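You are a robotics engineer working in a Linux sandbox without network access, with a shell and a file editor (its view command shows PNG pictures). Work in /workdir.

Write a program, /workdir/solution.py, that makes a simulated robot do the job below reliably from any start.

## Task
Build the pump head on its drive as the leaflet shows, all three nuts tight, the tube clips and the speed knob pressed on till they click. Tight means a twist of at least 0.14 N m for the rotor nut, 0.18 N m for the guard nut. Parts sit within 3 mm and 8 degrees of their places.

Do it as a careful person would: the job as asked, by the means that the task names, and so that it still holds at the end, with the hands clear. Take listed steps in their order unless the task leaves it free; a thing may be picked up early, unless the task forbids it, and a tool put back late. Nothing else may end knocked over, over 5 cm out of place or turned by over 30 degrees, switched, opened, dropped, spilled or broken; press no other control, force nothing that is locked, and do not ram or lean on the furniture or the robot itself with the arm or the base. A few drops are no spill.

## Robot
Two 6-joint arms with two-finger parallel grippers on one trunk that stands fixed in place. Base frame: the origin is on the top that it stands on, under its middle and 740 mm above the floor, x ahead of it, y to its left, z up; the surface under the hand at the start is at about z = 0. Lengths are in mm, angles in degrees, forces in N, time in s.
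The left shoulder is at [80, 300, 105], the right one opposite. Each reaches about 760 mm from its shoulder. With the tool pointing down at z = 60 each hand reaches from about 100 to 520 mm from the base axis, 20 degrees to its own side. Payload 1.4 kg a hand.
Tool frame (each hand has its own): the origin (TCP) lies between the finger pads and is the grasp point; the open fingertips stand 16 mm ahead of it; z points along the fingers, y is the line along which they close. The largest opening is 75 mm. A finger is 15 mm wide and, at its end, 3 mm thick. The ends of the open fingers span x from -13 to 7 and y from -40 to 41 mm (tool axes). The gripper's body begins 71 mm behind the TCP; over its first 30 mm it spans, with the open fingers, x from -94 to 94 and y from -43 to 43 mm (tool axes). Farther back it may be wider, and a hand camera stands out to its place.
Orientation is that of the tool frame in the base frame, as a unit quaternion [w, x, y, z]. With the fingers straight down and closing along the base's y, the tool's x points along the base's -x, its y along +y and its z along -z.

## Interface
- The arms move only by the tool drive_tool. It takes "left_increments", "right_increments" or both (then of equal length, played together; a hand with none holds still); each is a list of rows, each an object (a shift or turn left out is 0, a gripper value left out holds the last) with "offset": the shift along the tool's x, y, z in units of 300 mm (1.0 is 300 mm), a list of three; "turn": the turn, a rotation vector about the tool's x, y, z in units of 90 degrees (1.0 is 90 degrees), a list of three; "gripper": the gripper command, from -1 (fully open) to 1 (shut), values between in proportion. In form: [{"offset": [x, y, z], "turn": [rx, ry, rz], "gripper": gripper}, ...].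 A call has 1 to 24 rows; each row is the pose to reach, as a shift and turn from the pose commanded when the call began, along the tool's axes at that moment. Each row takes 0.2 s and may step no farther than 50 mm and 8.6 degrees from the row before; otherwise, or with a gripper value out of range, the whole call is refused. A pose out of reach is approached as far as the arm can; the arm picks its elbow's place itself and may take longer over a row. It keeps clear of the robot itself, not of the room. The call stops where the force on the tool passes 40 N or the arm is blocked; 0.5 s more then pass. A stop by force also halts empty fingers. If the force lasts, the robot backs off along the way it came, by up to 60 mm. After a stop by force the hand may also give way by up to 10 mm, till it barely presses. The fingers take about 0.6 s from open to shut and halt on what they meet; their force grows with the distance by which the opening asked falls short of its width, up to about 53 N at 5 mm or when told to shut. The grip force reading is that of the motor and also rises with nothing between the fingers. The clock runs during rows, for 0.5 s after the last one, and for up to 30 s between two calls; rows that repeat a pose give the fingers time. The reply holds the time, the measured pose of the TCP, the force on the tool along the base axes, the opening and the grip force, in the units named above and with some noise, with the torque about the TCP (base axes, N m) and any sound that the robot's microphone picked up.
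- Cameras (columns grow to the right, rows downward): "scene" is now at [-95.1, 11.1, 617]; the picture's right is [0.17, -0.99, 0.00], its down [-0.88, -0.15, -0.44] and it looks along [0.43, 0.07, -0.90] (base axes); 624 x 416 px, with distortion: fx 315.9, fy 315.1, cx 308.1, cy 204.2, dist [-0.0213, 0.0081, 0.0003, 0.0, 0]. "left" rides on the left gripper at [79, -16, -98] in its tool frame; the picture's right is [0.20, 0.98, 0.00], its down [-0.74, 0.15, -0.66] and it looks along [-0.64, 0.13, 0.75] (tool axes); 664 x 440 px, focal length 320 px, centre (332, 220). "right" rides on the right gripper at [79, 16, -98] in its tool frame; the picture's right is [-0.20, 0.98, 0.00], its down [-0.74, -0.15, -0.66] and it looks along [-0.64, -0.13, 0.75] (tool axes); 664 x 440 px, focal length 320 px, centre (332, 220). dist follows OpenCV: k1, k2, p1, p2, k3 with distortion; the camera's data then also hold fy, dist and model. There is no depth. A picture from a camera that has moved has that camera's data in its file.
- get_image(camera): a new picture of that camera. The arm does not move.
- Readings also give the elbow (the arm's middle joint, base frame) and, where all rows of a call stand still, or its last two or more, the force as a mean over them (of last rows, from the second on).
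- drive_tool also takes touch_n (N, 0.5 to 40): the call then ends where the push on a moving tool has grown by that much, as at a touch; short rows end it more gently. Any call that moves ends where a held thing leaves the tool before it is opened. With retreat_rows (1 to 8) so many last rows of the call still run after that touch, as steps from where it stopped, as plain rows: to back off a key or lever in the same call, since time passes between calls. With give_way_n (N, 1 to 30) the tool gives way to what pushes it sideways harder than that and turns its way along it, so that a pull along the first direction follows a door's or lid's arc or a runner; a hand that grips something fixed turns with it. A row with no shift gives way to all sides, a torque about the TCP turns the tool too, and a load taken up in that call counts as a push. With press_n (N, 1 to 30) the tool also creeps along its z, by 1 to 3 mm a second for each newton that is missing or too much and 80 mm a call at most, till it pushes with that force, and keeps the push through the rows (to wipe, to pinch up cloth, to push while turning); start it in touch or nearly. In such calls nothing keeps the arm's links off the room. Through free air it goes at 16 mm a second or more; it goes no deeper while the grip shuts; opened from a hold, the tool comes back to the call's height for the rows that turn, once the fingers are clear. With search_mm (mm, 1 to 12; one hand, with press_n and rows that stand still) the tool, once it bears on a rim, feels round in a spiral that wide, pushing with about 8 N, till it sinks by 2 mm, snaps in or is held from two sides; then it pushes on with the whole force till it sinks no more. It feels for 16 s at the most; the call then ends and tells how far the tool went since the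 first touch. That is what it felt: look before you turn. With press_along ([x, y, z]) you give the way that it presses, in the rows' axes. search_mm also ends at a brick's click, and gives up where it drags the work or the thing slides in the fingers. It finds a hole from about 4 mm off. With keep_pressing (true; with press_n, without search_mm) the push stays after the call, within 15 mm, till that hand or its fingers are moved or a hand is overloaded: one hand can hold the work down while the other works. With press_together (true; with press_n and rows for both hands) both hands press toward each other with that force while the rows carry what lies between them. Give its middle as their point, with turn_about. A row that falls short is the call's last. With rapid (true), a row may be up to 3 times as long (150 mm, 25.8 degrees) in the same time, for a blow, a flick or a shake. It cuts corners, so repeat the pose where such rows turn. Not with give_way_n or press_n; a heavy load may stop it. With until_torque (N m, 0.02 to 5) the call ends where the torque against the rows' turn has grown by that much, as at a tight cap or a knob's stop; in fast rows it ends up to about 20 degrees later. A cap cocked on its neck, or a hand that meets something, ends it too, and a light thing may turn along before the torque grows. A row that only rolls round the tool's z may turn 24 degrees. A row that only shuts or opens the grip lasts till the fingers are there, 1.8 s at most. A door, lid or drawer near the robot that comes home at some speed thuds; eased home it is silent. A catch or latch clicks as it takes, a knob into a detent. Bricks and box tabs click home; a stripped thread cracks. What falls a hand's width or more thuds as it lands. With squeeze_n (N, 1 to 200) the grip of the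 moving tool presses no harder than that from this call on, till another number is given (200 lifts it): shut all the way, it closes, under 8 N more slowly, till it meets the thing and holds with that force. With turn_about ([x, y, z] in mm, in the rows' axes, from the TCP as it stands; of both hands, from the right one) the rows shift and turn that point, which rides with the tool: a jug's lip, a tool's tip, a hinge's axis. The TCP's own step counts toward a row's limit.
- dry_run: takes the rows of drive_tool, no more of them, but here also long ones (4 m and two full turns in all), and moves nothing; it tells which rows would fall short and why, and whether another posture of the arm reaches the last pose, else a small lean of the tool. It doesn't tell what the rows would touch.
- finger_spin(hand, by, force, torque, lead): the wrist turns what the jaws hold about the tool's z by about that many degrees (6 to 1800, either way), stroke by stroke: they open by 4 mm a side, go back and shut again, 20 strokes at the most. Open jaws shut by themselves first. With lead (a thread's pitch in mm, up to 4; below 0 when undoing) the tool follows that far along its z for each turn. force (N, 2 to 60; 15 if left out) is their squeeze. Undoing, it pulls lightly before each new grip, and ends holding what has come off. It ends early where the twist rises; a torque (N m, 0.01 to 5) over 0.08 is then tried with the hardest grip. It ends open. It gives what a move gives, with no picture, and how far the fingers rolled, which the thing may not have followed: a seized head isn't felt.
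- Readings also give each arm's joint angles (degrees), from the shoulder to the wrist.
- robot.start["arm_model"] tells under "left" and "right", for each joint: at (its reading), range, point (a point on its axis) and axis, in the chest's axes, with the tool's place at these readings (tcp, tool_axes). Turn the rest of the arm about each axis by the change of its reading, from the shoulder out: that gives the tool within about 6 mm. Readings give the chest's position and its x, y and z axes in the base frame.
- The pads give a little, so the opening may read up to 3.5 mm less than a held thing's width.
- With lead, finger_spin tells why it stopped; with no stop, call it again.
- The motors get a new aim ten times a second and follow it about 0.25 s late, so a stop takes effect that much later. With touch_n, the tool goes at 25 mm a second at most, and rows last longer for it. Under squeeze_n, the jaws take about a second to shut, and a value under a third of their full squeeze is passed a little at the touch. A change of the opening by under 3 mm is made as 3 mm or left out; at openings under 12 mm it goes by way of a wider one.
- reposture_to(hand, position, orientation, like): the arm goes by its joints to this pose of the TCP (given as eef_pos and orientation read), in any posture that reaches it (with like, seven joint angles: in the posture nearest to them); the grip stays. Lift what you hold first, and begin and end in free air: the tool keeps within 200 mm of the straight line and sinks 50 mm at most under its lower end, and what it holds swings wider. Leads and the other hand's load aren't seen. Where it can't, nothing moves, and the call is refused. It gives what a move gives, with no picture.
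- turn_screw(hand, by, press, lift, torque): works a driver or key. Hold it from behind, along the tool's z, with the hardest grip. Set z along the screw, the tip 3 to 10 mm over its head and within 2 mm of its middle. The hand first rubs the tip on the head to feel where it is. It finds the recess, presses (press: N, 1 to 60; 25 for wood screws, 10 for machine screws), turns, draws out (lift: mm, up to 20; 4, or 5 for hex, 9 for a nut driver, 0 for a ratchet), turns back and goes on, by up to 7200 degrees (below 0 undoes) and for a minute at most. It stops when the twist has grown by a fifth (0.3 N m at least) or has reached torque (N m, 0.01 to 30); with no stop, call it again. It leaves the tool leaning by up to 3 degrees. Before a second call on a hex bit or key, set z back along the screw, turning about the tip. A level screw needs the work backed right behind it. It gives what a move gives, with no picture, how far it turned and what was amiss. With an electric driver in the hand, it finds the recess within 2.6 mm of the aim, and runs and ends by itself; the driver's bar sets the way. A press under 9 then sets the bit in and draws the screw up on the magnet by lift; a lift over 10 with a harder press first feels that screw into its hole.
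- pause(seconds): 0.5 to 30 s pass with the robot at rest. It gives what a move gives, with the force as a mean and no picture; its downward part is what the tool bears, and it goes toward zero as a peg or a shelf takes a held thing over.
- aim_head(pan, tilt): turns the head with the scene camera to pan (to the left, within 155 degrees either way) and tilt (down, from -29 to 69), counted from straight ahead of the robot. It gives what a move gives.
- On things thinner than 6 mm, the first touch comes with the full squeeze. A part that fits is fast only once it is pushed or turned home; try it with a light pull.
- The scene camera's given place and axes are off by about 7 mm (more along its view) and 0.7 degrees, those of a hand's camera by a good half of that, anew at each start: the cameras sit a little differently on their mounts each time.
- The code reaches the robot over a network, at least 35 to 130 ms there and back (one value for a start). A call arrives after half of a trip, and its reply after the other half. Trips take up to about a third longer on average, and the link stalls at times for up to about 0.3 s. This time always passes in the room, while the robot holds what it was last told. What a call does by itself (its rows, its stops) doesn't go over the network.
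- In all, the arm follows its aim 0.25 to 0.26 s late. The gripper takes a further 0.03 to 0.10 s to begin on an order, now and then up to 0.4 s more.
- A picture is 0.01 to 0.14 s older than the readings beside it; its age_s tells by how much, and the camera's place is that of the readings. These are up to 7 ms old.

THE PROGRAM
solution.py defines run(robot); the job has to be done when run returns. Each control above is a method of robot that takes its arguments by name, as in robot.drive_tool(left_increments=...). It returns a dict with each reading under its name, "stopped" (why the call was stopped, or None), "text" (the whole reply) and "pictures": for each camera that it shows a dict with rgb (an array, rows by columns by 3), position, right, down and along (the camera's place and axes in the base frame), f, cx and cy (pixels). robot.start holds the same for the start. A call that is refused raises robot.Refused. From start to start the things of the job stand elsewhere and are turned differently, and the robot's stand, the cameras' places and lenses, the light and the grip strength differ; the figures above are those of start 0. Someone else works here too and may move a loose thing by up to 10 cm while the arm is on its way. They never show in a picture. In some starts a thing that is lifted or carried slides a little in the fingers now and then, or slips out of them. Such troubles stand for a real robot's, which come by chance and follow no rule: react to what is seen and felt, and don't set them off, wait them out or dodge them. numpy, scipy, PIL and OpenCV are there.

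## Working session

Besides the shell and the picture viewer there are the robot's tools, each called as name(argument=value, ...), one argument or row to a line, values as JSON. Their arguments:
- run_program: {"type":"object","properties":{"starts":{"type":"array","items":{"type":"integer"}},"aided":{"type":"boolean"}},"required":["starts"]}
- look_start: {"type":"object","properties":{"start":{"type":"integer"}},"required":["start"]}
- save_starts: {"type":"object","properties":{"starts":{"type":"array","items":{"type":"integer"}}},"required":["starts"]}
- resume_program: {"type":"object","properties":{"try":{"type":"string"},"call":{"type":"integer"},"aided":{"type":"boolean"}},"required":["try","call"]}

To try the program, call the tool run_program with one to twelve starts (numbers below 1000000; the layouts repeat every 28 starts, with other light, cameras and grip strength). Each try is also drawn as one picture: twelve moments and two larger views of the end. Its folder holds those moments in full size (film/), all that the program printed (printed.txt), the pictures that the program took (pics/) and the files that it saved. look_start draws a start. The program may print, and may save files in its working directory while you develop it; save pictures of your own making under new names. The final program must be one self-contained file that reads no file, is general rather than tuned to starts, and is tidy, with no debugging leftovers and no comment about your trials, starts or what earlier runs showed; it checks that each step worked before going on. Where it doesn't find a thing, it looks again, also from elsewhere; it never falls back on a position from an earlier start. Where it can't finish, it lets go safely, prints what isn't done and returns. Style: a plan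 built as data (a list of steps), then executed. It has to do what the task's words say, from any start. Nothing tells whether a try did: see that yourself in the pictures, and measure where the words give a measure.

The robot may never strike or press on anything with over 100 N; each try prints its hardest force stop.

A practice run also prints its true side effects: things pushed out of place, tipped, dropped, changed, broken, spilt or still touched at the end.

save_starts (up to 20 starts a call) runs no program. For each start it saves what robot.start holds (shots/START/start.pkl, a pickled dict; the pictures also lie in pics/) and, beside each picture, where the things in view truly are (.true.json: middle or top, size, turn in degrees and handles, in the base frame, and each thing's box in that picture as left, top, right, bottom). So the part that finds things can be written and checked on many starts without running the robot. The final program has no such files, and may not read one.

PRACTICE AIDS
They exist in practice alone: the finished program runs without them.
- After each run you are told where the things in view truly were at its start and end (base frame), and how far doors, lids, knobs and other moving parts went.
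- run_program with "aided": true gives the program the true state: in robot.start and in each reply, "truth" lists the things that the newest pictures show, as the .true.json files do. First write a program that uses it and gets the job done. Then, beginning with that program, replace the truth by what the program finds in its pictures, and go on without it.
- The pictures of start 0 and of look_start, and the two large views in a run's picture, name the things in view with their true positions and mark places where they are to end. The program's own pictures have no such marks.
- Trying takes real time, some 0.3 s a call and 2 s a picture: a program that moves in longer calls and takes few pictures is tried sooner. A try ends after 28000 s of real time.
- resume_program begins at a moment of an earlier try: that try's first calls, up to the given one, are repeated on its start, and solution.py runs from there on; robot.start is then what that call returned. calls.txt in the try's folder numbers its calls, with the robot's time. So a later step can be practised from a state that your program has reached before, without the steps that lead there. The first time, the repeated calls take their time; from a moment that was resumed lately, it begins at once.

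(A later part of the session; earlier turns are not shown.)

run_program(
  starts=[189,245,225,227,228,239,240,241,246,248,249,251],
  aided=true,
)

```text
start 189: the program ran to its end; ended at 1764 s after 1130 calls; force stops 0; side effects: none; picture: runs/019_start189/film.png
truly, at the start (base frame, mm): pump drive middle [384.0, 140.0, 57.0], turned 74.0 degrees; pump rotor middle [168.0, 321.0, 17.0], turned 98.0 degrees; tube track middle [483.0, 398.0, 19.0], turned -25.0 degrees; rotor guard middle [236.0, 125.0, 14.0], turned -90.0 degrees; roller middle [362.0, -175.0, 23.0], turned 64.0 degrees; roller middle [288.0, -306.0, 9.0], turned -56.0 degrees; roller middle [465.0, -262.0, 10.0], turned -3.0 degrees; roller middle [335.0, -96.0, 9.0], turned -164.0 degrees; rotor nut middle [245.0, -24.0, 8.0], turned 126.0 degrees; guard nut middle [206.0, -126.0, 8.0], turned -38.0 degrees; guard nut middle [411.0, -276.0, 8.0], turned 18.0 degrees; blue tube clip middle [612.0, -179.0, 8.0], turned -54.0 degrees; red tube clip middle [247.0, -209.0, 8.0], turned -38.0 degrees; speed knob middle [519.0, -245.0, 10.0], turned 134.0 degrees; collection tube middle [385.0, -365.0, 42.0], turned -90.0 degrees; collection tube middle [423.0, -365.0, 42.0], turned -90.0 degrees
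truly, at the end (base frame, mm): pump drive middle [384.0, 140.0, 57.0], turned 74.0 degrees; rotor plate middle [367.0, 116.0, 86.0], turned -106.0 degrees; tube track middle [358.0, 119.0, 74.0], turned 74.0 degrees; rotor guard middle [367.0, 117.0, 96.0], turned -106.0 degrees; roller middle [355.0, 138.0, 72.0], turned 66.0 degrees; rotor nut middle [367.0, 116.0, 99.0], turned 141.0 degrees; guard nut middle [384.0, 178.0, 108.0], turned -28.0 degrees; guard nut middle [349.0, 55.0, 108.0], turned 46.0 degrees; blue tube clip middle [419.0, 74.0, 72.0], turned -107.0 degrees; red tube clip middle [434.0, 124.0, 72.0], turned -106.0 degrees; speed knob middle [446.0, 210.0, 65.0], turned -30.0 degrees; collection tube middle [309.0, -365.0, 42.0], turned -90.0 degrees; collection tube middle [347.0, -365.0, 42.0], turned -90.0 degrees; manifold lid middle [243.0, -590.0, 15.0], turned -90.0 degrees; collection tube middle [385.0, -365.0, 42.0], turned -90.0 degrees; tube holder middle [385.0, -365.0, 17.0], turned -90.0 degrees
rotor: done
roller 1: done
roller 2: done
roller 3: done
roller 4: done
plate: done
rotor nut: done
track: done
blue clip: the blue clip is nowhere to be seen
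blue clip: done
red clip: there is no room for the arm where it is to go
red clip: done
guard: the guard has slipped out of the fingers
guard: done
guard nut 1: done
guard nut 2: done
knob: done
The pump head is built.

start 245: the program ran to its end; ended at 1812 s after 1148 calls; force stops 0; side effects: none; picture: runs/019_start245/film.png
truly, at the start (base frame, mm): pump drive middle [384.0, 140.0, 57.0], turned 74.0 degrees; pump rotor middle [168.0, 321.0, 17.0], turned 98.0 degrees; tube track middle [483.0, 398.0, 19.0], turned -25.0 degrees; rotor guard middle [236.0, 125.0, 14.0], turned -90.0 degrees; roller middle [362.0, -175.0, 23.0], turned 64.0 degrees; roller middle [288.0, -306.0, 9.0], turned -56.0 degrees; roller middle [465.0, -262.0, 10.0], turned -3.0 degrees; roller middle [335.0, -96.0, 9.0], turned -164.0 degrees; rotor nut middle [245.0, -24.0, 8.0], turned 126.0 degrees; guard nut middle [206.0, -126.0, 8.0], turned -38.0 degrees; guard nut middle [411.0, -276.0, 8.0], turned 18.0 degrees; blue tube clip middle [612.0, -179.0, 8.0], turned -54.0 degrees; red tube clip middle [247.0, -209.0, 8.0], turned -38.0 degrees; speed knob middle [519.0, -245.0, 10.0], turned 134.0 degrees; collection tube middle [385.0, -365.0, 42.0], turned -90.0 degrees; collection tube middle [423.0, -365.0, 42.0], turned -90.0 degrees
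truly, at the end (base frame, mm): pump drive middle [384.0, 140.0, 57.0], turned 74.0 degrees; rotor plate middle [367.0, 116.0, 86.0], turned -106.0 degrees; tube track middle [358.0, 118.0, 74.0], turned 74.0 degrees; rotor guard middle [367.0, 116.0, 96.0], turned -106.0 degrees; roller middle [355.0, 138.0, 72.0], turned 61.0 degrees; rotor nut middle [367.0, 116.0, 99.0], turned -159.0 degrees; guard nut middle [349.0, 55.0, 108.0], turned -88.0 degrees; guard nut middle [384.0, 178.0, 108.0], turned -1.0 degrees; blue tube clip middle [419.0, 74.0, 72.0], turned -107.0 degrees; red tube clip middle [433.0, 124.0, 72.0], turned 75.0 degrees; speed knob middle [445.0, 210.0, 65.0], turned -62.0 degrees; collection tube middle [309.0, -365.0, 42.0], turned -90.0 degrees; collection tube middle [347.0, -365.0, 42.0], turned -90.0 degrees; manifold lid middle [243.0, -590.0, 15.0], turned -90.0 degrees; collection tube middle [385.0, -365.0, 42.0], turned -90.0 degrees; tube holder middle [385.0, -365.0, 17.0], turned -90.0 degrees
rotor: done
roller 1: done
roller 2: done
roller 3: done
roller 4: done
plate: done
rotor nut: done
track: done
blue clip: done
red clip: there is no room for the arm where it is to go
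red clip: done
guard: done
guard nut 1: done
guard nut 2: done
knob: done
The pump head is built.

start 225: the program ran to its end; ended at 1114 s after 714 calls; force stops 0; side effects: ph clip red is still touched; picture: runs/019_start225/film.png
truly, at the start (base frame, mm): pump drive middle [405.0, 67.0, 57.0], turned -90.0 degrees; pump rotor middle [347.0, 257.0, 17.0], turned -100.0 degrees; rotor plate middle [298.0, 383.0, 4.0], turned -97.0 degrees; tube track middle [486.0, 383.0, 19.0], turned 9.0 degrees; rotor guard middle [251.0, 102.0, 14.0], turned -85.0 degrees; roller middle [180.0, -122.0, 9.0], turned 126.0 degrees; roller middle [375.0, -306.0, 9.0], turned 164.0 degrees; roller middle [217.0, -13.0, 9.0], turned -92.0 degrees; roller middle [173.0, 23.0, 9.0], turned 55.0 degrees; rotor nut middle [159.0, -51.0, 8.0], turned -133.0 degrees; guard nut middle [258.0, -242.0, 8.0], turned -130.0 degrees; guard nut middle [265.0, -304.0, 8.0], turned 88.0 degrees; blue tube clip middle [456.0, -84.0, 8.0], turned 156.0 degrees; red tube clip middle [206.0, -296.0, 8.0], turned 54.0 degrees; speed knob middle [452.0, -211.0, 24.0], turned 91.0 degrees; collection tube middle [385.0, -365.0, 42.0], turned -90.0 degrees
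truly, at the end (base frame, mm): pump drive middle [405.0, 67.0, 57.0], turned -90.0 degrees; pump rotor middle [415.0, 94.0, 72.0], turned -92.0 degrees; rotor plate middle [415.0, 94.0, 86.0], turned 178.0 degrees; tube track middle [424.0, 94.0, 74.0], turned -90.0 degrees; rotor guard middle [251.0, 102.0, 14.0], turned -85.0 degrees; roller middle [398.0, 113.0, 72.0], turned 175.0 degrees; roller middle [397.0, 78.0, 72.0], turned 50.0 degrees; rotor nut middle [415.0, 95.0, 99.0], turned 16.0 degrees; guard nut middle [258.0, -242.0, 8.0], turned -130.0 degrees; guard nut middle [265.0, -304.0, 8.0], turned 88.0 degrees; blue tube clip middle [353.0, 121.0, 72.0], turned 89.0 degrees; red tube clip middle [350.0, 65.0, 170.0], turned 74.0 degrees; speed knob middle [452.0, -211.0, 24.0], turned 91.0 degrees; guard rest middle [251.0, 102.0, 5.0], turned -85.0 degrees; pump leaflet middle [599.0, 92.0, 133.0], turned -89.0 degrees; peg board middle [385.0, -175.0, 11.0], turned -90.0 degrees
rotor: done
roller 1: done
roller 2: done
roller 3: done
roller 4: done
plate: done
rotor nut: done
track: done
blue clip: the robot's own body is in the arm's way
blue clip: the robot's own body is in the arm's way
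blue clip: done
red clip: the arm fell short of a pose
red clip: the arm fell short of a pose
red clip: the arm fell short of a pose
red clip: the arm fell short of a pose
red clip: the arm fell short of a pose
red clip: the arm fell short of a pose
red clip: the arm fell short of a pose
red clip: the arm fell short of a pose
red clip: the arm fell short of a pose
red clip: the arm fell short of a pose
red clip: the arm fell short of a pose
red clip: the arm fell short of a pose
withdrawing: the arm fell short of a pose
withdrawing: the robot's own body is in the arm's way
withdrawing: the robot's own body is in the arm's way
Not done: red clip, guard, guard nut 1, guard nut 2, knob

start 227: the program ran to its end; ended at 1534 s after 1021 calls; force stops 0; side effects: none; picture: runs/019_start227/film.png
truly, at the start (base frame, mm): pump drive middle [360.0, 110.0, 57.0], turned -89.0 degrees; pump rotor middle [426.0, 285.0, 17.0], turned 19.0 degrees; rotor plate middle [383.0, 515.0, 4.0], turned -82.0 degrees; tube track middle [231.0, 332.0, 19.0], turned -76.0 degrees; rotor guard middle [229.0, 145.0, 14.0], turned -88.0 degrees; roller middle [159.0, 86.0, 9.0], turned -120.0 degrees; roller middle [427.0, -284.0, 9.0], turned -154.0 degrees; roller middle [227.0, -184.0, 9.0], turned -118.0 degrees; roller middle [253.0, -59.0, 9.0], turned -86.0 degrees; rotor nut middle [470.0, -193.0, 22.0], turned -125.0 degrees; guard nut middle [545.0, -194.0, 8.0], turned 79.0 degrees; guard nut middle [375.0, -49.0, 8.0], turned 140.0 degrees; blue tube clip middle [161.0, -144.0, 8.0], turned 150.0 degrees; red tube clip middle [478.0, -255.0, 8.0], turned -70.0 degrees; speed knob middle [493.0, -45.0, 13.0], turned -4.0 degrees; collection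 tube middle [385.0, -365.0, 42.0], turned -90.0 degrees
truly, at the end (base frame, mm): pump drive middle [360.0, 110.0, 57.0], turned -89.0 degrees; pump rotor middle [369.0, 138.0, 72.0], turned 1.0 degrees; rotor plate middle [369.0, 138.0, 86.0], turned -179.0 degrees; tube track middle [378.0, 138.0, 74.0], turned -89.0 degrees; rotor guard middle [369.0, 137.0, 96.0], turned -89.0 degrees; roller middle [352.0, 120.0, 72.0], turned -34.0 degrees; roller middle [351.0, 155.0, 72.0], turned -130.0 degrees; rotor nut middle [370.0, 138.0, 99.0], turned -140.0 degrees; guard nut middle [369.0, 202.0, 108.0], turned 26.0 degrees; guard nut middle [370.0, 74.0, 108.0], turned 38.0 degrees; blue tube clip middle [307.0, 163.0, 72.0], turned 90.0 degrees; red tube clip middle [308.0, 111.0, 72.0], turned 91.0 degrees; speed knob middle [321.0, 25.0, 65.0], turned -47.0 degrees; collection tube middle [309.0, -365.0, 42.0], turned -90.0 degrees; collection tube middle [347.0, -365.0, 42.0], turned -90.0 degrees; manifold lid middle [243.0, -590.0, 15.0], turned -90.0 degrees
rotor: done
roller 1: done
roller 2: done
roller 3: done
roller 4: done
plate: done
rotor nut: done
track: done
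blue clip: done
red clip: done
guard: done
guard nut 1: done
guard nut 2: done
knob: done
The pump head is built.

start 228: the program ran to its end; ended at 1546 s after 1031 calls; force stops 0; side effects: none; picture: runs/019_start228/film.png
truly, at the start (base frame, mm): pump drive middle [379.0, 76.0, 57.0], turned -87.0 degrees; pump rotor middle [344.0, 299.0, 17.0], turned 100.0 degrees; rotor plate middle [245.0, 269.0, 4.0], turned 103.0 degrees; tube track middle [398.0, 439.0, 19.0], turned 115.0 degrees; rotor guard middle [237.0, 87.0, 14.0], turned -92.0 degrees; roller middle [170.0, 7.0, 9.0], turned 165.0 degrees; roller middle [444.0, -76.0, 9.0], turned 132.0 degrees; roller middle [279.0, -72.0, 9.0], turned 12.0 degrees; roller middle [330.0, -139.0, 23.0], turned -42.0 degrees; rotor nut middle [504.0, -221.0, 8.0], turned 48.0 degrees; guard nut middle [217.0, -54.0, 8.0], turned 108.0 degrees; guard nut middle [351.0, -74.0, 8.0], turned 59.0 degrees; blue tube clip middle [169.0, -240.0, 8.0], turned -147.0 degrees; red tube clip middle [482.0, -289.0, 8.0], turned -63.0 degrees; speed knob middle [292.0, -309.0, 10.0], turned -108.0 degrees; collection tube middle [385.0, -365.0, 42.0], turned -90.0 degrees
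truly, at the end (base frame, mm): pump drive middle [379.0, 76.0, 57.0], turned -87.0 degrees; pump rotor middle [387.0, 103.0, 72.0], turned -178.0 degrees; rotor plate middle [387.0, 103.0, 86.0], turned -178.0 degrees; tube track middle [396.0, 104.0, 74.0], turned -87.0 degrees; rotor guard middle [388.0, 104.0, 96.0], turned -88.0 degrees; roller middle [371.0, 85.0, 72.0], turned 15.0 degrees; roller middle [369.0, 120.0, 72.0], turned -38.0 degrees; rotor nut middle [388.0, 104.0, 99.0], turned 96.0 degrees; guard nut middle [385.0, 168.0, 108.0], turned 65.0 degrees; guard nut middle [391.0, 40.0, 108.0], turned 75.0 degrees; blue tube clip middle [324.0, 127.0, 72.0], turned 93.0 degrees; red tube clip middle [327.0, 75.0, 72.0], turned 90.0 degrees; speed knob middle [343.0, -11.0, 65.0], turned -177.0 degrees; collection tube middle [309.0, -365.0, 42.0], turned -90.0 degrees; collection tube middle [347.0, -365.0, 42.0], turned -90.0 degrees; manifold lid middle [243.0, -590.0, 15.0], turned -90.0 degrees
rotor: done
roller 1: done
roller 2: done
roller 3: done
roller 4: done
plate: done
rotor nut: done
track: done
blue clip: done
red clip: done
guard: done
guard nut 1: done
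guard nut 2: done
knob: done
The pump head is built.

start 239: the program ran to its end; ended at 1618 s after 1069 calls; force stops 0; side effects: none; picture: runs/019_start239/film.png
truly, at the start (base frame, mm): pump drive middle [373.0, 81.0, 57.0], turned -101.0 degrees; pump rotor middle [160.0, 234.0, 17.0], turned 106.0 degrees; rotor plate middle [122.0, 78.0, 4.0], turned 102.0 degrees; tube track middle [326.0, 393.0, 19.0], turned -106.0 degrees; rotor guard middle [225.0, 102.0, 14.0], turned -92.0 degrees; roller middle [461.0, -284.0, 9.0], turned -65.0 degrees; roller middle [208.0, -185.0, 9.0], turned 140.0 degrees; roller middle [260.0, -155.0, 9.0], turned -174.0 degrees; roller middle [321.0, -305.0, 9.0], turned 65.0 degrees; rotor nut middle [391.0, -299.0, 8.0], turned -117.0 degrees; guard nut middle [232.0, -263.0, 8.0], turned 15.0 degrees; guard nut middle [225.0, -88.0, 8.0], turned -134.0 degrees; blue tube clip middle [539.0, -185.0, 8.0], turned 52.0 degrees; red tube clip middle [106.0, -20.0, 8.0], turned 74.0 degrees; speed knob middle [379.0, -204.0, 24.0], turned 168.0 degrees; collection tube middle [385.0, -365.0, 42.0], turned -90.0 degrees
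truly, at the end (base frame, mm): pump drive middle [373.0, 81.0, 57.0], turned -101.0 degrees; pump rotor middle [388.0, 106.0, 72.0], turned 166.0 degrees; rotor plate middle [388.0, 106.0, 86.0], turned 165.0 degrees; tube track middle [396.0, 104.0, 74.0], turned -101.0 degrees; rotor guard middle [388.0, 106.0, 96.0], turned -101.0 degrees; roller middle [375.0, 128.0, 72.0], turned -76.0 degrees; roller middle [367.0, 93.0, 72.0], turned -176.0 degrees; rotor nut middle [388.0, 106.0, 99.0], turned 38.0 degrees; guard nut middle [400.0, 169.0, 108.0], turned -34.0 degrees; guard nut middle [376.0, 43.0, 108.0], turned 123.0 degrees; blue tube clip middle [332.0, 143.0, 72.0], turned 80.0 degrees; red tube clip middle [322.0, 92.0, 72.0], turned 77.0 degrees; speed knob middle [318.0, 5.0, 65.0], turned 157.0 degrees; collection tube middle [309.0, -365.0, 42.0], turned -90.0 degrees; manifold lid middle [243.0, -590.0, 15.0], turned -90.0 degrees; collection tube middle [347.0, -365.0, 42.0], turned -90.0 degrees
rotor: done
roller 1: done
roller 2: done
roller 3: done
roller 4: done
plate: done
rotor nut: done
track: done
blue clip: the robot's own body is in the arm's way
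blue clip: the robot's own body is in the arm's way
blue clip: done
red clip: done
guard: done
guard nut 1: done
guard nut 2: done
knob: done
The pump head is built.

start 240: the program ran to its end; ended at 1806 s after 1232 calls; force stops 0; side effects: none; picture: runs/019_start240/film.png
truly, at the start (base frame, mm): pump drive middle [365.0, -27.0, 57.0], turned -90.0 degrees; pump rotor middle [404.0, 327.0, 17.0], turned 122.0 degrees; rotor plate middle [220.0, 143.0, 4.0], turned 24.0 degrees; tube track middle [398.0, 204.0, 19.0], turned 166.0 degrees; rotor guard middle [224.0, 16.0, 14.0], turned -91.0 degrees; roller middle [161.0, -170.0, 9.0], turned -97.0 degrees; roller middle [159.0, 9.0, 9.0], turned -45.0 degrees; roller middle [235.0, -292.0, 9.0], turned 103.0 degrees; roller middle [319.0, -255.0, 23.0], turned 55.0 degrees; rotor nut middle [513.0, -272.0, 8.0], turned -166.0 degrees; guard nut middle [261.0, -138.0, 8.0], turned -117.0 degrees; guard nut middle [252.0, -389.0, 8.0], turned 38.0 degrees; blue tube clip middle [377.0, -169.0, 8.0], turned -35.0 degrees; red tube clip middle [175.0, -242.0, 8.0], turned -98.0 degrees; speed knob middle [418.0, -340.0, 24.0], turned -23.0 degrees; peg board middle [385.0, -275.0, 11.0], turned -90.0 degrees
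truly, at the end (base frame, mm): pump drive middle [365.0, -27.0, 57.0], turned -90.0 degrees; pump rotor middle [375.0, 0.0, 72.0], turned 90.0 degrees; rotor plate middle [374.0, 0.0, 86.0], turned 0.0 degrees; tube track middle [384.0, 0.0, 74.0], turned -90.0 degrees; rotor guard middle [375.0, 0.0, 96.0], turned -90.0 degrees; roller middle [357.0, 17.0, 72.0], turned -19.0 degrees; roller middle [358.0, -18.0, 72.0], turned 9.0 degrees; rotor nut middle [375.0, 0.0, 99.0], turned -121.0 degrees; guard nut middle [375.0, -64.0, 108.0], turned -133.0 degrees; guard nut middle [375.0, 64.0, 108.0], turned 104.0 degrees; blue tube clip middle [313.0, 26.0, 72.0], turned -91.0 degrees; red tube clip middle [313.0, -26.0, 72.0], turned 89.0 degrees; speed knob middle [325.0, -112.0, 65.0], turned -24.0 degrees; collection tube middle [309.0, -465.0, 42.0], turned -90.0 degrees; collection tube middle [347.0, -465.0, 42.0], turned -90.0 degrees; collection tube middle [385.0, -465.0, 42.0], turned -90.0 degrees
rotor: done
roller 1: done
roller 2: done
roller 3: done
roller 4: done
plate: done
rotor nut: done
track: done
blue clip: the blue clip has slipped out of the fingers
blue clip: done
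red clip: done
guard: the guard has slipped out of the fingers
guard: the drive has moved
guard: done
guard nut 1: done
guard nut 2: done
knob: done
The pump head is built.

start 241: the program ran to its end; ended at 1788 s after 1182 calls; force stops 0; side effects: none; picture: runs/019_start241/film.png
truly, at the start (base frame, mm): pump drive middle [396.0, 110.0, 57.0], turned -80.0 degrees; pump rotor middle [317.0, 504.0, 17.0], turned -22.0 degrees; rotor plate middle [228.0, 359.0, 4.0], turned 103.0 degrees; tube track middle [527.0, 416.0, 19.0], turned -24.0 degrees; rotor guard middle [210.0, 52.0, 14.0], turned -92.0 degrees; roller middle [288.0, 85.0, 9.0], turned -7.0 degrees; roller middle [214.0, 48.0, 13.0], turned 113.0 degrees; roller middle [276.0, -87.0, 9.0], turned -153.0 degrees; roller middle [473.0, -268.0, 10.0], turned -1.0 degrees; rotor nut middle [347.0, -280.0, 8.0], turned -13.0 degrees; guard nut middle [405.0, -261.0, 8.0], turned 114.0 degrees; guard nut middle [212.0, -224.0, 8.0], turned -40.0 degrees; blue tube clip middle [579.0, -177.0, 8.0], turned 13.0 degrees; red tube clip middle [158.0, -157.0, 8.0], turned -107.0 degrees; speed knob middle [232.0, -161.0, 10.0], turned 104.0 degrees; collection tube middle [385.0, -365.0, 42.0], turned -90.0 degrees
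truly, at the end (base frame, mm): pump drive middle [396.0, 110.0, 57.0], turned -80.0 degrees; pump rotor middle [401.0, 138.0, 72.0], turned 9.0 degrees; rotor plate middle [401.0, 138.0, 86.0], turned 9.0 degrees; tube track middle [410.0, 140.0, 74.0], turned -80.0 degrees; rotor guard middle [402.0, 138.0, 96.0], turned -81.0 degrees; roller middle [381.0, 153.0, 72.0], turned 74.0 degrees; roller middle [387.0, 118.0, 72.0], turned -98.0 degrees; rotor nut middle [401.0, 139.0, 99.0], turned 12.0 degrees; guard nut middle [412.0, 76.0, 108.0], turned -164.0 degrees; guard nut middle [391.0, 202.0, 108.0], turned -129.0 degrees; blue tube clip middle [336.0, 154.0, 72.0], turned 100.0 degrees; red tube clip middle [345.0, 103.0, 72.0], turned 99.0 degrees; speed knob middle [371.0, 20.0, 65.0], turned 23.0 degrees; collection tube middle [309.0, -365.0, 42.0], turned -90.0 degrees; collection tube middle [347.0, -365.0, 42.0], turned -90.0 degrees; manifold lid middle [243.0, -590.0, 15.0], turned -90.0 degrees
rotor: done
roller 1: done
roller 2: done
roller 3: done
roller 4: done
plate: the plate has moved
plate: done
rotor nut: done
track: done
blue clip: done
red clip: the red clip has slipped out of the fingers
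red clip: done
guard: the guard has slipped out of the fingers
guard: done
guard nut 1: done
guard nut 2: done
knob: done
The pump head is built.

start 246: the program ran to its end; ended at 1546 s after 1054 calls; force stops 0; side effects: none; picture: runs/019_start246/film.png
truly, at the start (base frame, mm): pump drive middle [376.0, 74.0, 57.0], turned -74.0 degrees; pump rotor middle [235.0, 279.0, 17.0], turned 25.0 degrees; rotor plate middle [228.0, 358.0, 4.0], turned -173.0 degrees; tube track middle [505.0, 395.0, 19.0], turned -152.0 degrees; rotor guard middle [204.0, 127.0, 14.0], turned -77.0 degrees; roller middle [152.0, 8.0, 9.0], turned 53.0 degrees; roller middle [235.0, -160.0, 9.0], turned -133.0 degrees; roller middle [277.0, -158.0, 9.0], turned -156.0 degrees; roller middle [424.0, -191.0, 23.0], turned 38.0 degrees; rotor nut middle [230.0, -57.0, 8.0], turned 14.0 degrees; guard nut middle [229.0, -230.0, 8.0], turned -116.0 degrees; guard nut middle [518.0, -204.0, 8.0], turned 24.0 degrees; blue tube clip middle [326.0, -295.0, 8.0], turned -97.0 degrees; red tube clip middle [160.0, -216.0, 8.0], turned 26.0 degrees; speed knob middle [216.0, -108.0, 10.0], turned 102.0 degrees; collection tube middle [385.0, -365.0, 42.0], turned -90.0 degrees
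truly, at the end (base frame, mm): pump drive middle [376.0, 74.0, 57.0], turned -74.0 degrees; pump rotor middle [378.0, 103.0, 72.0], turned -76.0 degrees; rotor plate middle [377.0, 102.0, 86.0], turned 14.0 degrees; tube track middle [386.0, 105.0, 74.0], turned -74.0 degrees; rotor guard middle [378.0, 102.0, 96.0], turned -74.0 degrees; roller middle [356.0, 115.0, 72.0], turned -10.0 degrees; roller middle [365.0, 81.0, 72.0], turned 164.0 degrees; rotor nut middle [378.0, 103.0, 99.0], turned 53.0 degrees; guard nut middle [360.0, 164.0, 108.0], turned -166.0 degrees; guard nut middle [395.0, 41.0, 108.0], turned -53.0 degrees; blue tube clip middle [311.0, 111.0, 72.0], turned 106.0 degrees; red tube clip middle [325.0, 61.0, 72.0], turned 106.0 degrees; speed knob middle [360.0, -19.0, 65.0], turned 116.0 degrees; collection tube middle [309.0, -365.0, 42.0], turned -90.0 degrees; collection tube middle [347.0, -365.0, 42.0], turned -90.0 degrees; manifold lid middle [243.0, -590.0, 15.0], turned -90.0 degrees
rotor: done
roller 1: done
roller 2: done
roller 3: done
roller 4: done
plate: done
rotor nut: done
track: done
blue clip: done
red clip: done
guard: done
guard nut 1: done
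guard nut 2: done
knob: done
The pump head is built.

start 248: the program ran to its end; ended at 1640 s after 1081 calls; force stops 0; side effects: none; picture: runs/019_start248/film.png
truly, at the start (base frame, mm): pump drive middle [365.0, 73.0, 57.0], turned -90.0 degrees; pump rotor middle [176.0, 218.0, 17.0], turned -108.0 degrees; tube track middle [340.0, 278.0, 19.0], turned 173.0 degrees; rotor guard middle [241.0, 82.0, 14.0], turned -86.0 degrees; roller middle [509.0, -237.0, 9.0], turned 134.0 degrees; roller middle [352.0, -67.0, 9.0], turned -150.0 degrees; roller middle [177.0, 55.0, 9.0], turned -29.0 degrees; roller middle [213.0, -135.0, 9.0], turned -135.0 degrees; rotor nut middle [425.0, -222.0, 22.0], turned 49.0 degrees; guard nut middle [258.0, -292.0, 8.0], turned 56.0 degrees; guard nut middle [165.0, -59.0, 8.0], turned -123.0 degrees; blue tube clip middle [276.0, -210.0, 8.0], turned -94.0 degrees; red tube clip middle [130.0, -163.0, 8.0], turned -170.0 degrees; speed knob middle [242.0, -41.0, 10.0], turned 157.0 degrees; collection tube middle [385.0, -365.0, 42.0], turned -90.0 degrees; collection tube middle [423.0, -365.0, 42.0], turned -90.0 degrees
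truly, at the end (base frame, mm): pump drive middle [365.0, 73.0, 57.0], turned -90.0 degrees; pump rotor middle [375.0, 100.0, 72.0], turned 0.0 degrees; rotor plate middle [374.0, 100.0, 86.0], turned -90.0 degrees; tube track middle [384.0, 100.0, 74.0], turned -90.0 degrees; rotor guard middle [375.0, 99.0, 96.0], turned -90.0 degrees; roller middle [393.0, 82.0, 72.0], turned -93.0 degrees; roller middle [357.0, 82.0, 72.0], turned 23.0 degrees; roller middle [357.0, 117.0, 72.0], turned -173.0 degrees; rotor nut middle [375.0, 100.0, 99.0], turned 64.0 degrees; guard nut middle [375.0, 164.0, 108.0], turned 82.0 degrees; guard nut middle [375.0, 36.0, 108.0], turned 130.0 degrees; blue tube clip middle [313.0, 126.0, 72.0], turned 89.0 degrees; red tube clip middle [313.0, 74.0, 72.0], turned 89.0 degrees; speed knob middle [325.0, -12.0, 65.0], turned 83.0 degrees; collection tube middle [309.0, -365.0, 42.0], turned -90.0 degrees; collection tube middle [347.0, -365.0, 42.0], turned -90.0 degrees
rotor: done
roller 1: done
roller 2: done
roller 3: done
roller 4: done
plate: done
rotor nut: done
track: done
blue clip: done
red clip: done
guard: done
guard nut 1: done
guard nut 2: done
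knob: done
The pump head is built.

start 249: the program ran to its end; ended at 2428 s after 1516 calls; force stops 0; side effects: none; picture: runs/019_start249/film.png
truly, at the start (base frame, mm): pump drive middle [365.0, -27.0, 57.0], turned -90.0 degrees; pump rotor middle [202.0, 231.0, 17.0], turned -81.0 degrees; rotor plate middle [420.0, 410.0, 4.0], turned 121.0 degrees; tube track middle [391.0, 222.0, 19.0], turned -77.0 degrees; rotor guard middle [231.0, -58.0, 14.0], turned -82.0 degrees; roller middle [338.0, -409.0, 9.0], turned -17.0 degrees; roller middle [155.0, -113.0, 9.0], turned -111.0 degrees; roller middle [233.0, -274.0, 9.0], turned 161.0 degrees; roller middle [312.0, -237.0, 23.0], turned 164.0 degrees; rotor nut middle [233.0, -365.0, 8.0], turned 71.0 degrees; guard nut middle [148.0, -66.0, 8.0], turned -169.0 degrees; guard nut middle [537.0, -301.0, 8.0], turned -46.0 degrees; blue tube clip middle [470.0, -133.0, 8.0], turned 32.0 degrees; speed knob middle [386.0, -199.0, 10.0], turned 101.0 degrees; peg board middle [365.0, -282.0, 11.0], turned -96.0 degrees; collection tube middle [385.0, -465.0, 42.0], turned -90.0 degrees
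truly, at the end (base frame, mm): pump drive middle [365.0, -27.0, 57.0], turned -90.0 degrees; pump rotor middle [375.0, 0.0, 72.0], turned -90.0 degrees; rotor plate middle [375.0, 0.0, 86.0], turned 180.0 degrees; tube track middle [383.0, 0.0, 74.0], turned -90.0 degrees; rotor guard middle [231.0, -58.0, 14.0], turned -82.0 degrees; roller middle [358.0, 17.0, 72.0], turned -52.0 degrees; roller middle [358.0, -18.0, 72.0], turned -93.0 degrees; rotor nut middle [375.0, 0.0, 99.0], turned -143.0 degrees; guard nut middle [148.0, -66.0, 8.0], turned -169.0 degrees; guard nut middle [537.0, -301.0, 8.0], turned -46.0 degrees; blue tube clip middle [313.0, 26.0, 72.0], turned 89.0 degrees; red tube clip middle [727.0, -339.0, 8.0], turned -109.0 degrees; speed knob middle [386.0, -199.0, 10.0], turned 101.0 degrees; collection tube middle [309.0, -465.0, 42.0], turned -90.0 degrees; collection tube middle [347.0, -465.0, 42.0], turned -90.0 degrees; collection tube middle [385.0, -465.0, 42.0], turned -90.0 degrees
rotor: done
roller 1: done
roller 2: done
roller 3: done
roller 4: done
plate: done
rotor nut: the rotor nut has slipped out of the fingers
rotor nut: done
track: done
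blue clip: done
red clip: the robot's own body is in the arm's way
red clip: the robot's own body is in the arm's way
red clip: the arm fell short of a pose
red clip: the red clip has slipped out of the fingers
red clip: the red clip is nowhere to be seen
red clip: the red clip is nowhere to be seen
red clip: the red clip is nowhere to be seen
red clip: the red clip is nowhere to be seen
red clip: the red clip is nowhere to be seen
red clip: the red clip is nowhere to be seen
red clip: the red clip is nowhere to be seen
red clip: the red clip is nowhere to be seen
Not done: red clip, guard, guard nut 1, guard nut 2, knob

start 251: the program ran to its end; ended at 1464 s after 1000 calls; force stops 0; side effects: none; picture: runs/019_start251/film.png
truly, at the start (base frame, mm): pump drive middle [365.0, 73.0, 57.0], turned -90.0 degrees; pump rotor middle [367.0, 267.0, 17.0], turned 15.0 degrees; rotor plate middle [266.0, 262.0, 4.0], turned -147.0 degrees; tube track middle [375.0, 404.0, 19.0], turned 96.0 degrees; rotor guard middle [232.0, 85.0, 14.0], turned -91.0 degrees; roller middle [250.0, -252.0, 9.0], turned -143.0 degrees; roller middle [263.0, -79.0, 9.0], turned -33.0 degrees; roller middle [467.0, 191.0, 9.0], turned 0.0 degrees; roller middle [478.0, 21.0, 9.0], turned 177.0 degrees; rotor nut middle [466.0, 109.0, 8.0], turned 13.0 degrees; guard nut middle [212.0, -47.0, 8.0], turned -153.0 degrees; guard nut middle [412.0, -200.0, 22.0], turned -102.0 degrees; blue tube clip middle [361.0, -286.0, 8.0], turned 63.0 degrees; red tube clip middle [98.0, 20.0, 8.0], turned 128.0 degrees; speed knob middle [216.0, -163.0, 10.0], turned 115.0 degrees; collection tube middle [385.0, -365.0, 42.0], turned -90.0 degrees
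truly, at the end (base frame, mm): pump drive middle [365.0, 73.0, 57.0], turned -90.0 degrees; pump rotor middle [375.0, 100.0, 72.0], turned 89.0 degrees; rotor plate middle [375.0, 99.0, 86.0], turned 179.0 degrees; tube track middle [384.0, 100.0, 74.0], turned -90.0 degrees; rotor guard middle [375.0, 100.0, 96.0], turned -90.0 degrees; roller middle [358.0, 117.0, 72.0], turned -114.0 degrees; roller middle [357.0, 82.0, 72.0], turned 75.0 degrees; rotor nut middle [375.0, 100.0, 99.0], turned -49.0 degrees; guard nut middle [375.0, 36.0, 108.0], turned 129.0 degrees; guard nut middle [375.0, 164.0, 108.0], turned -145.0 degrees; blue tube clip middle [313.0, 126.0, 72.0], turned 90.0 degrees; red tube clip middle [313.0, 74.0, 72.0], turned 90.0 degrees; speed knob middle [325.0, -12.0, 65.0], turned 159.0 degrees; collection tube middle [309.0, -365.0, 42.0], turned -90.0 degrees; collection tube middle [347.0, -365.0, 42.0], turned -90.0 degrees; manifold lid middle [243.0, -590.0, 15.0], turned -90.0 degrees
rotor: done
roller 1: done
roller 2: done
roller 3: done
roller 4: done
plate: done
rotor nut: done
track: done
blue clip: done
red clip: done
guard: done
guard nut 1: done
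guard nut 2: done
knob: done
The pump head is built.
```

```bash
cd /workdir && wc -l src/*.py && cat build.sh && ls runs
```

```text
   189 src/a_geometry.py
   135 src/b_shape.py
   242 src/c_models.py
   179 src/d_vision.py
   169 src/da_survey.py
   183 src/e_filter.py
   249 src/f_arm.py
   121 src/g_space.py
   477 src/h_bench.py
   174 src/j_carry.py
   505 src/k_skills.py
    70 src/m_plan.py
  2693 total
#!/bin/bash
# build.sh [tail.py]: with a tail, a development build
cd /workdir; cat src/*.py > solution.py
if [ -n "$1" ]; then cat dev/hooks.py dev/base.py $1 >> solution.py; fi
python -c "import ast;ast.parse(open('solution.py').read())" && wc -l solution.py
015_start140
015_start141
015_start142
015_start143
015_start145
015_start147
015_start148
015_start149
015_start150
015_start153
015_start157
015_start161
016_start168
016_start171
016_start173
016_start175
016_start176
016_start179
016_start180
016_start181
016_start185
016_start186
016_start187
016_start189
017_start1
017_start2
018_start168
018_start171
018_start176
018_start189
018_start198
018_start202
018_start205
018_start206
018_start210
018_start216
018_start219
018_start222
019_start189
019_start225
019_start227
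019_start228
019_start239
019_start240
019_start241
019_start245
019_start246
019_start248
019_start249
019_start251
```

```bash
cd /workdir && grep -n "SETBACK" runs/019_start225/notes.txt | cut -c1-200 | head -40; wc -l runs/019_start225/notes.txt; grep -n "SETBACK" runs/019_start249/notes.txt | cut -c1-200 | head -40
```

```text
384:[510 t793 p107] SETBACK the robot's own body is in the arm's way 
390:[518 t805 p108] SETBACK the robot's own body is in the arm's way 
492:[685 t1082 p143] SETBACK the arm fell short of a pose 
494:[688 t1085 p143] SETBACK the arm fell short of a pose 
496:[691 t1088 p143] SETBACK the arm fell short of a pose 
498:[692 t1089 p143] SETBACK the arm fell short of a pose 
500:[693 t1090 p143] SETBACK the arm fell short of a pose 
502:[694 t1091 p143] SETBACK the arm fell short of a pose 
504:[695 t1092 p143] SETBACK the arm fell short of a pose 
506:[696 t1093 p143] SETBACK the arm fell short of a pose 
508:[697 t1094 p143] SETBACK the arm fell short of a pose 
510:[698 t1094 p143] SETBACK the arm fell short of a pose 
512:[699 t1095 p143] SETBACK the arm fell short of a pose 
514:[700 t1096 p143] SETBACK the arm fell short of a pose 
518 runs/019_start225/notes.txt
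279:[342 t508 p86] SETBACK the rotor nut has slipped out of the fingers 
554:[726 t1097 p167] SETBACK the robot's own body is in the arm's way 
560:[734 t1108 p168] SETBACK the robot's own body is in the arm's way 
570:[757 t1157 p171] SETBACK the arm fell short of a pose 
572:[764 t1170 p171] SETBACK the red clip has slipped out of the fingers 
632:[851 t1290 p197] SETBACK the red clip is nowhere to be seen 
650:[900 t1373 p210] SETBACK the red clip is nowhere to be seen 
668:[948 t1445 p223] SETBACK the red clip is nowhere to be seen 
701:[1044 t1609 p247] SETBACK the red clip is nowhere to be seen 
777:[1172 t1830 p284] SETBACK the red clip is nowhere to be seen 
826:[1271 t2009 p310] SETBACK the red clip is nowhere to be seen 
844:[1331 t2103 p323] SETBACK the red clip is nowhere to be seen 
918:[1511 t2422 p368] SETBACK the red clip is nowhere to be seen 
```

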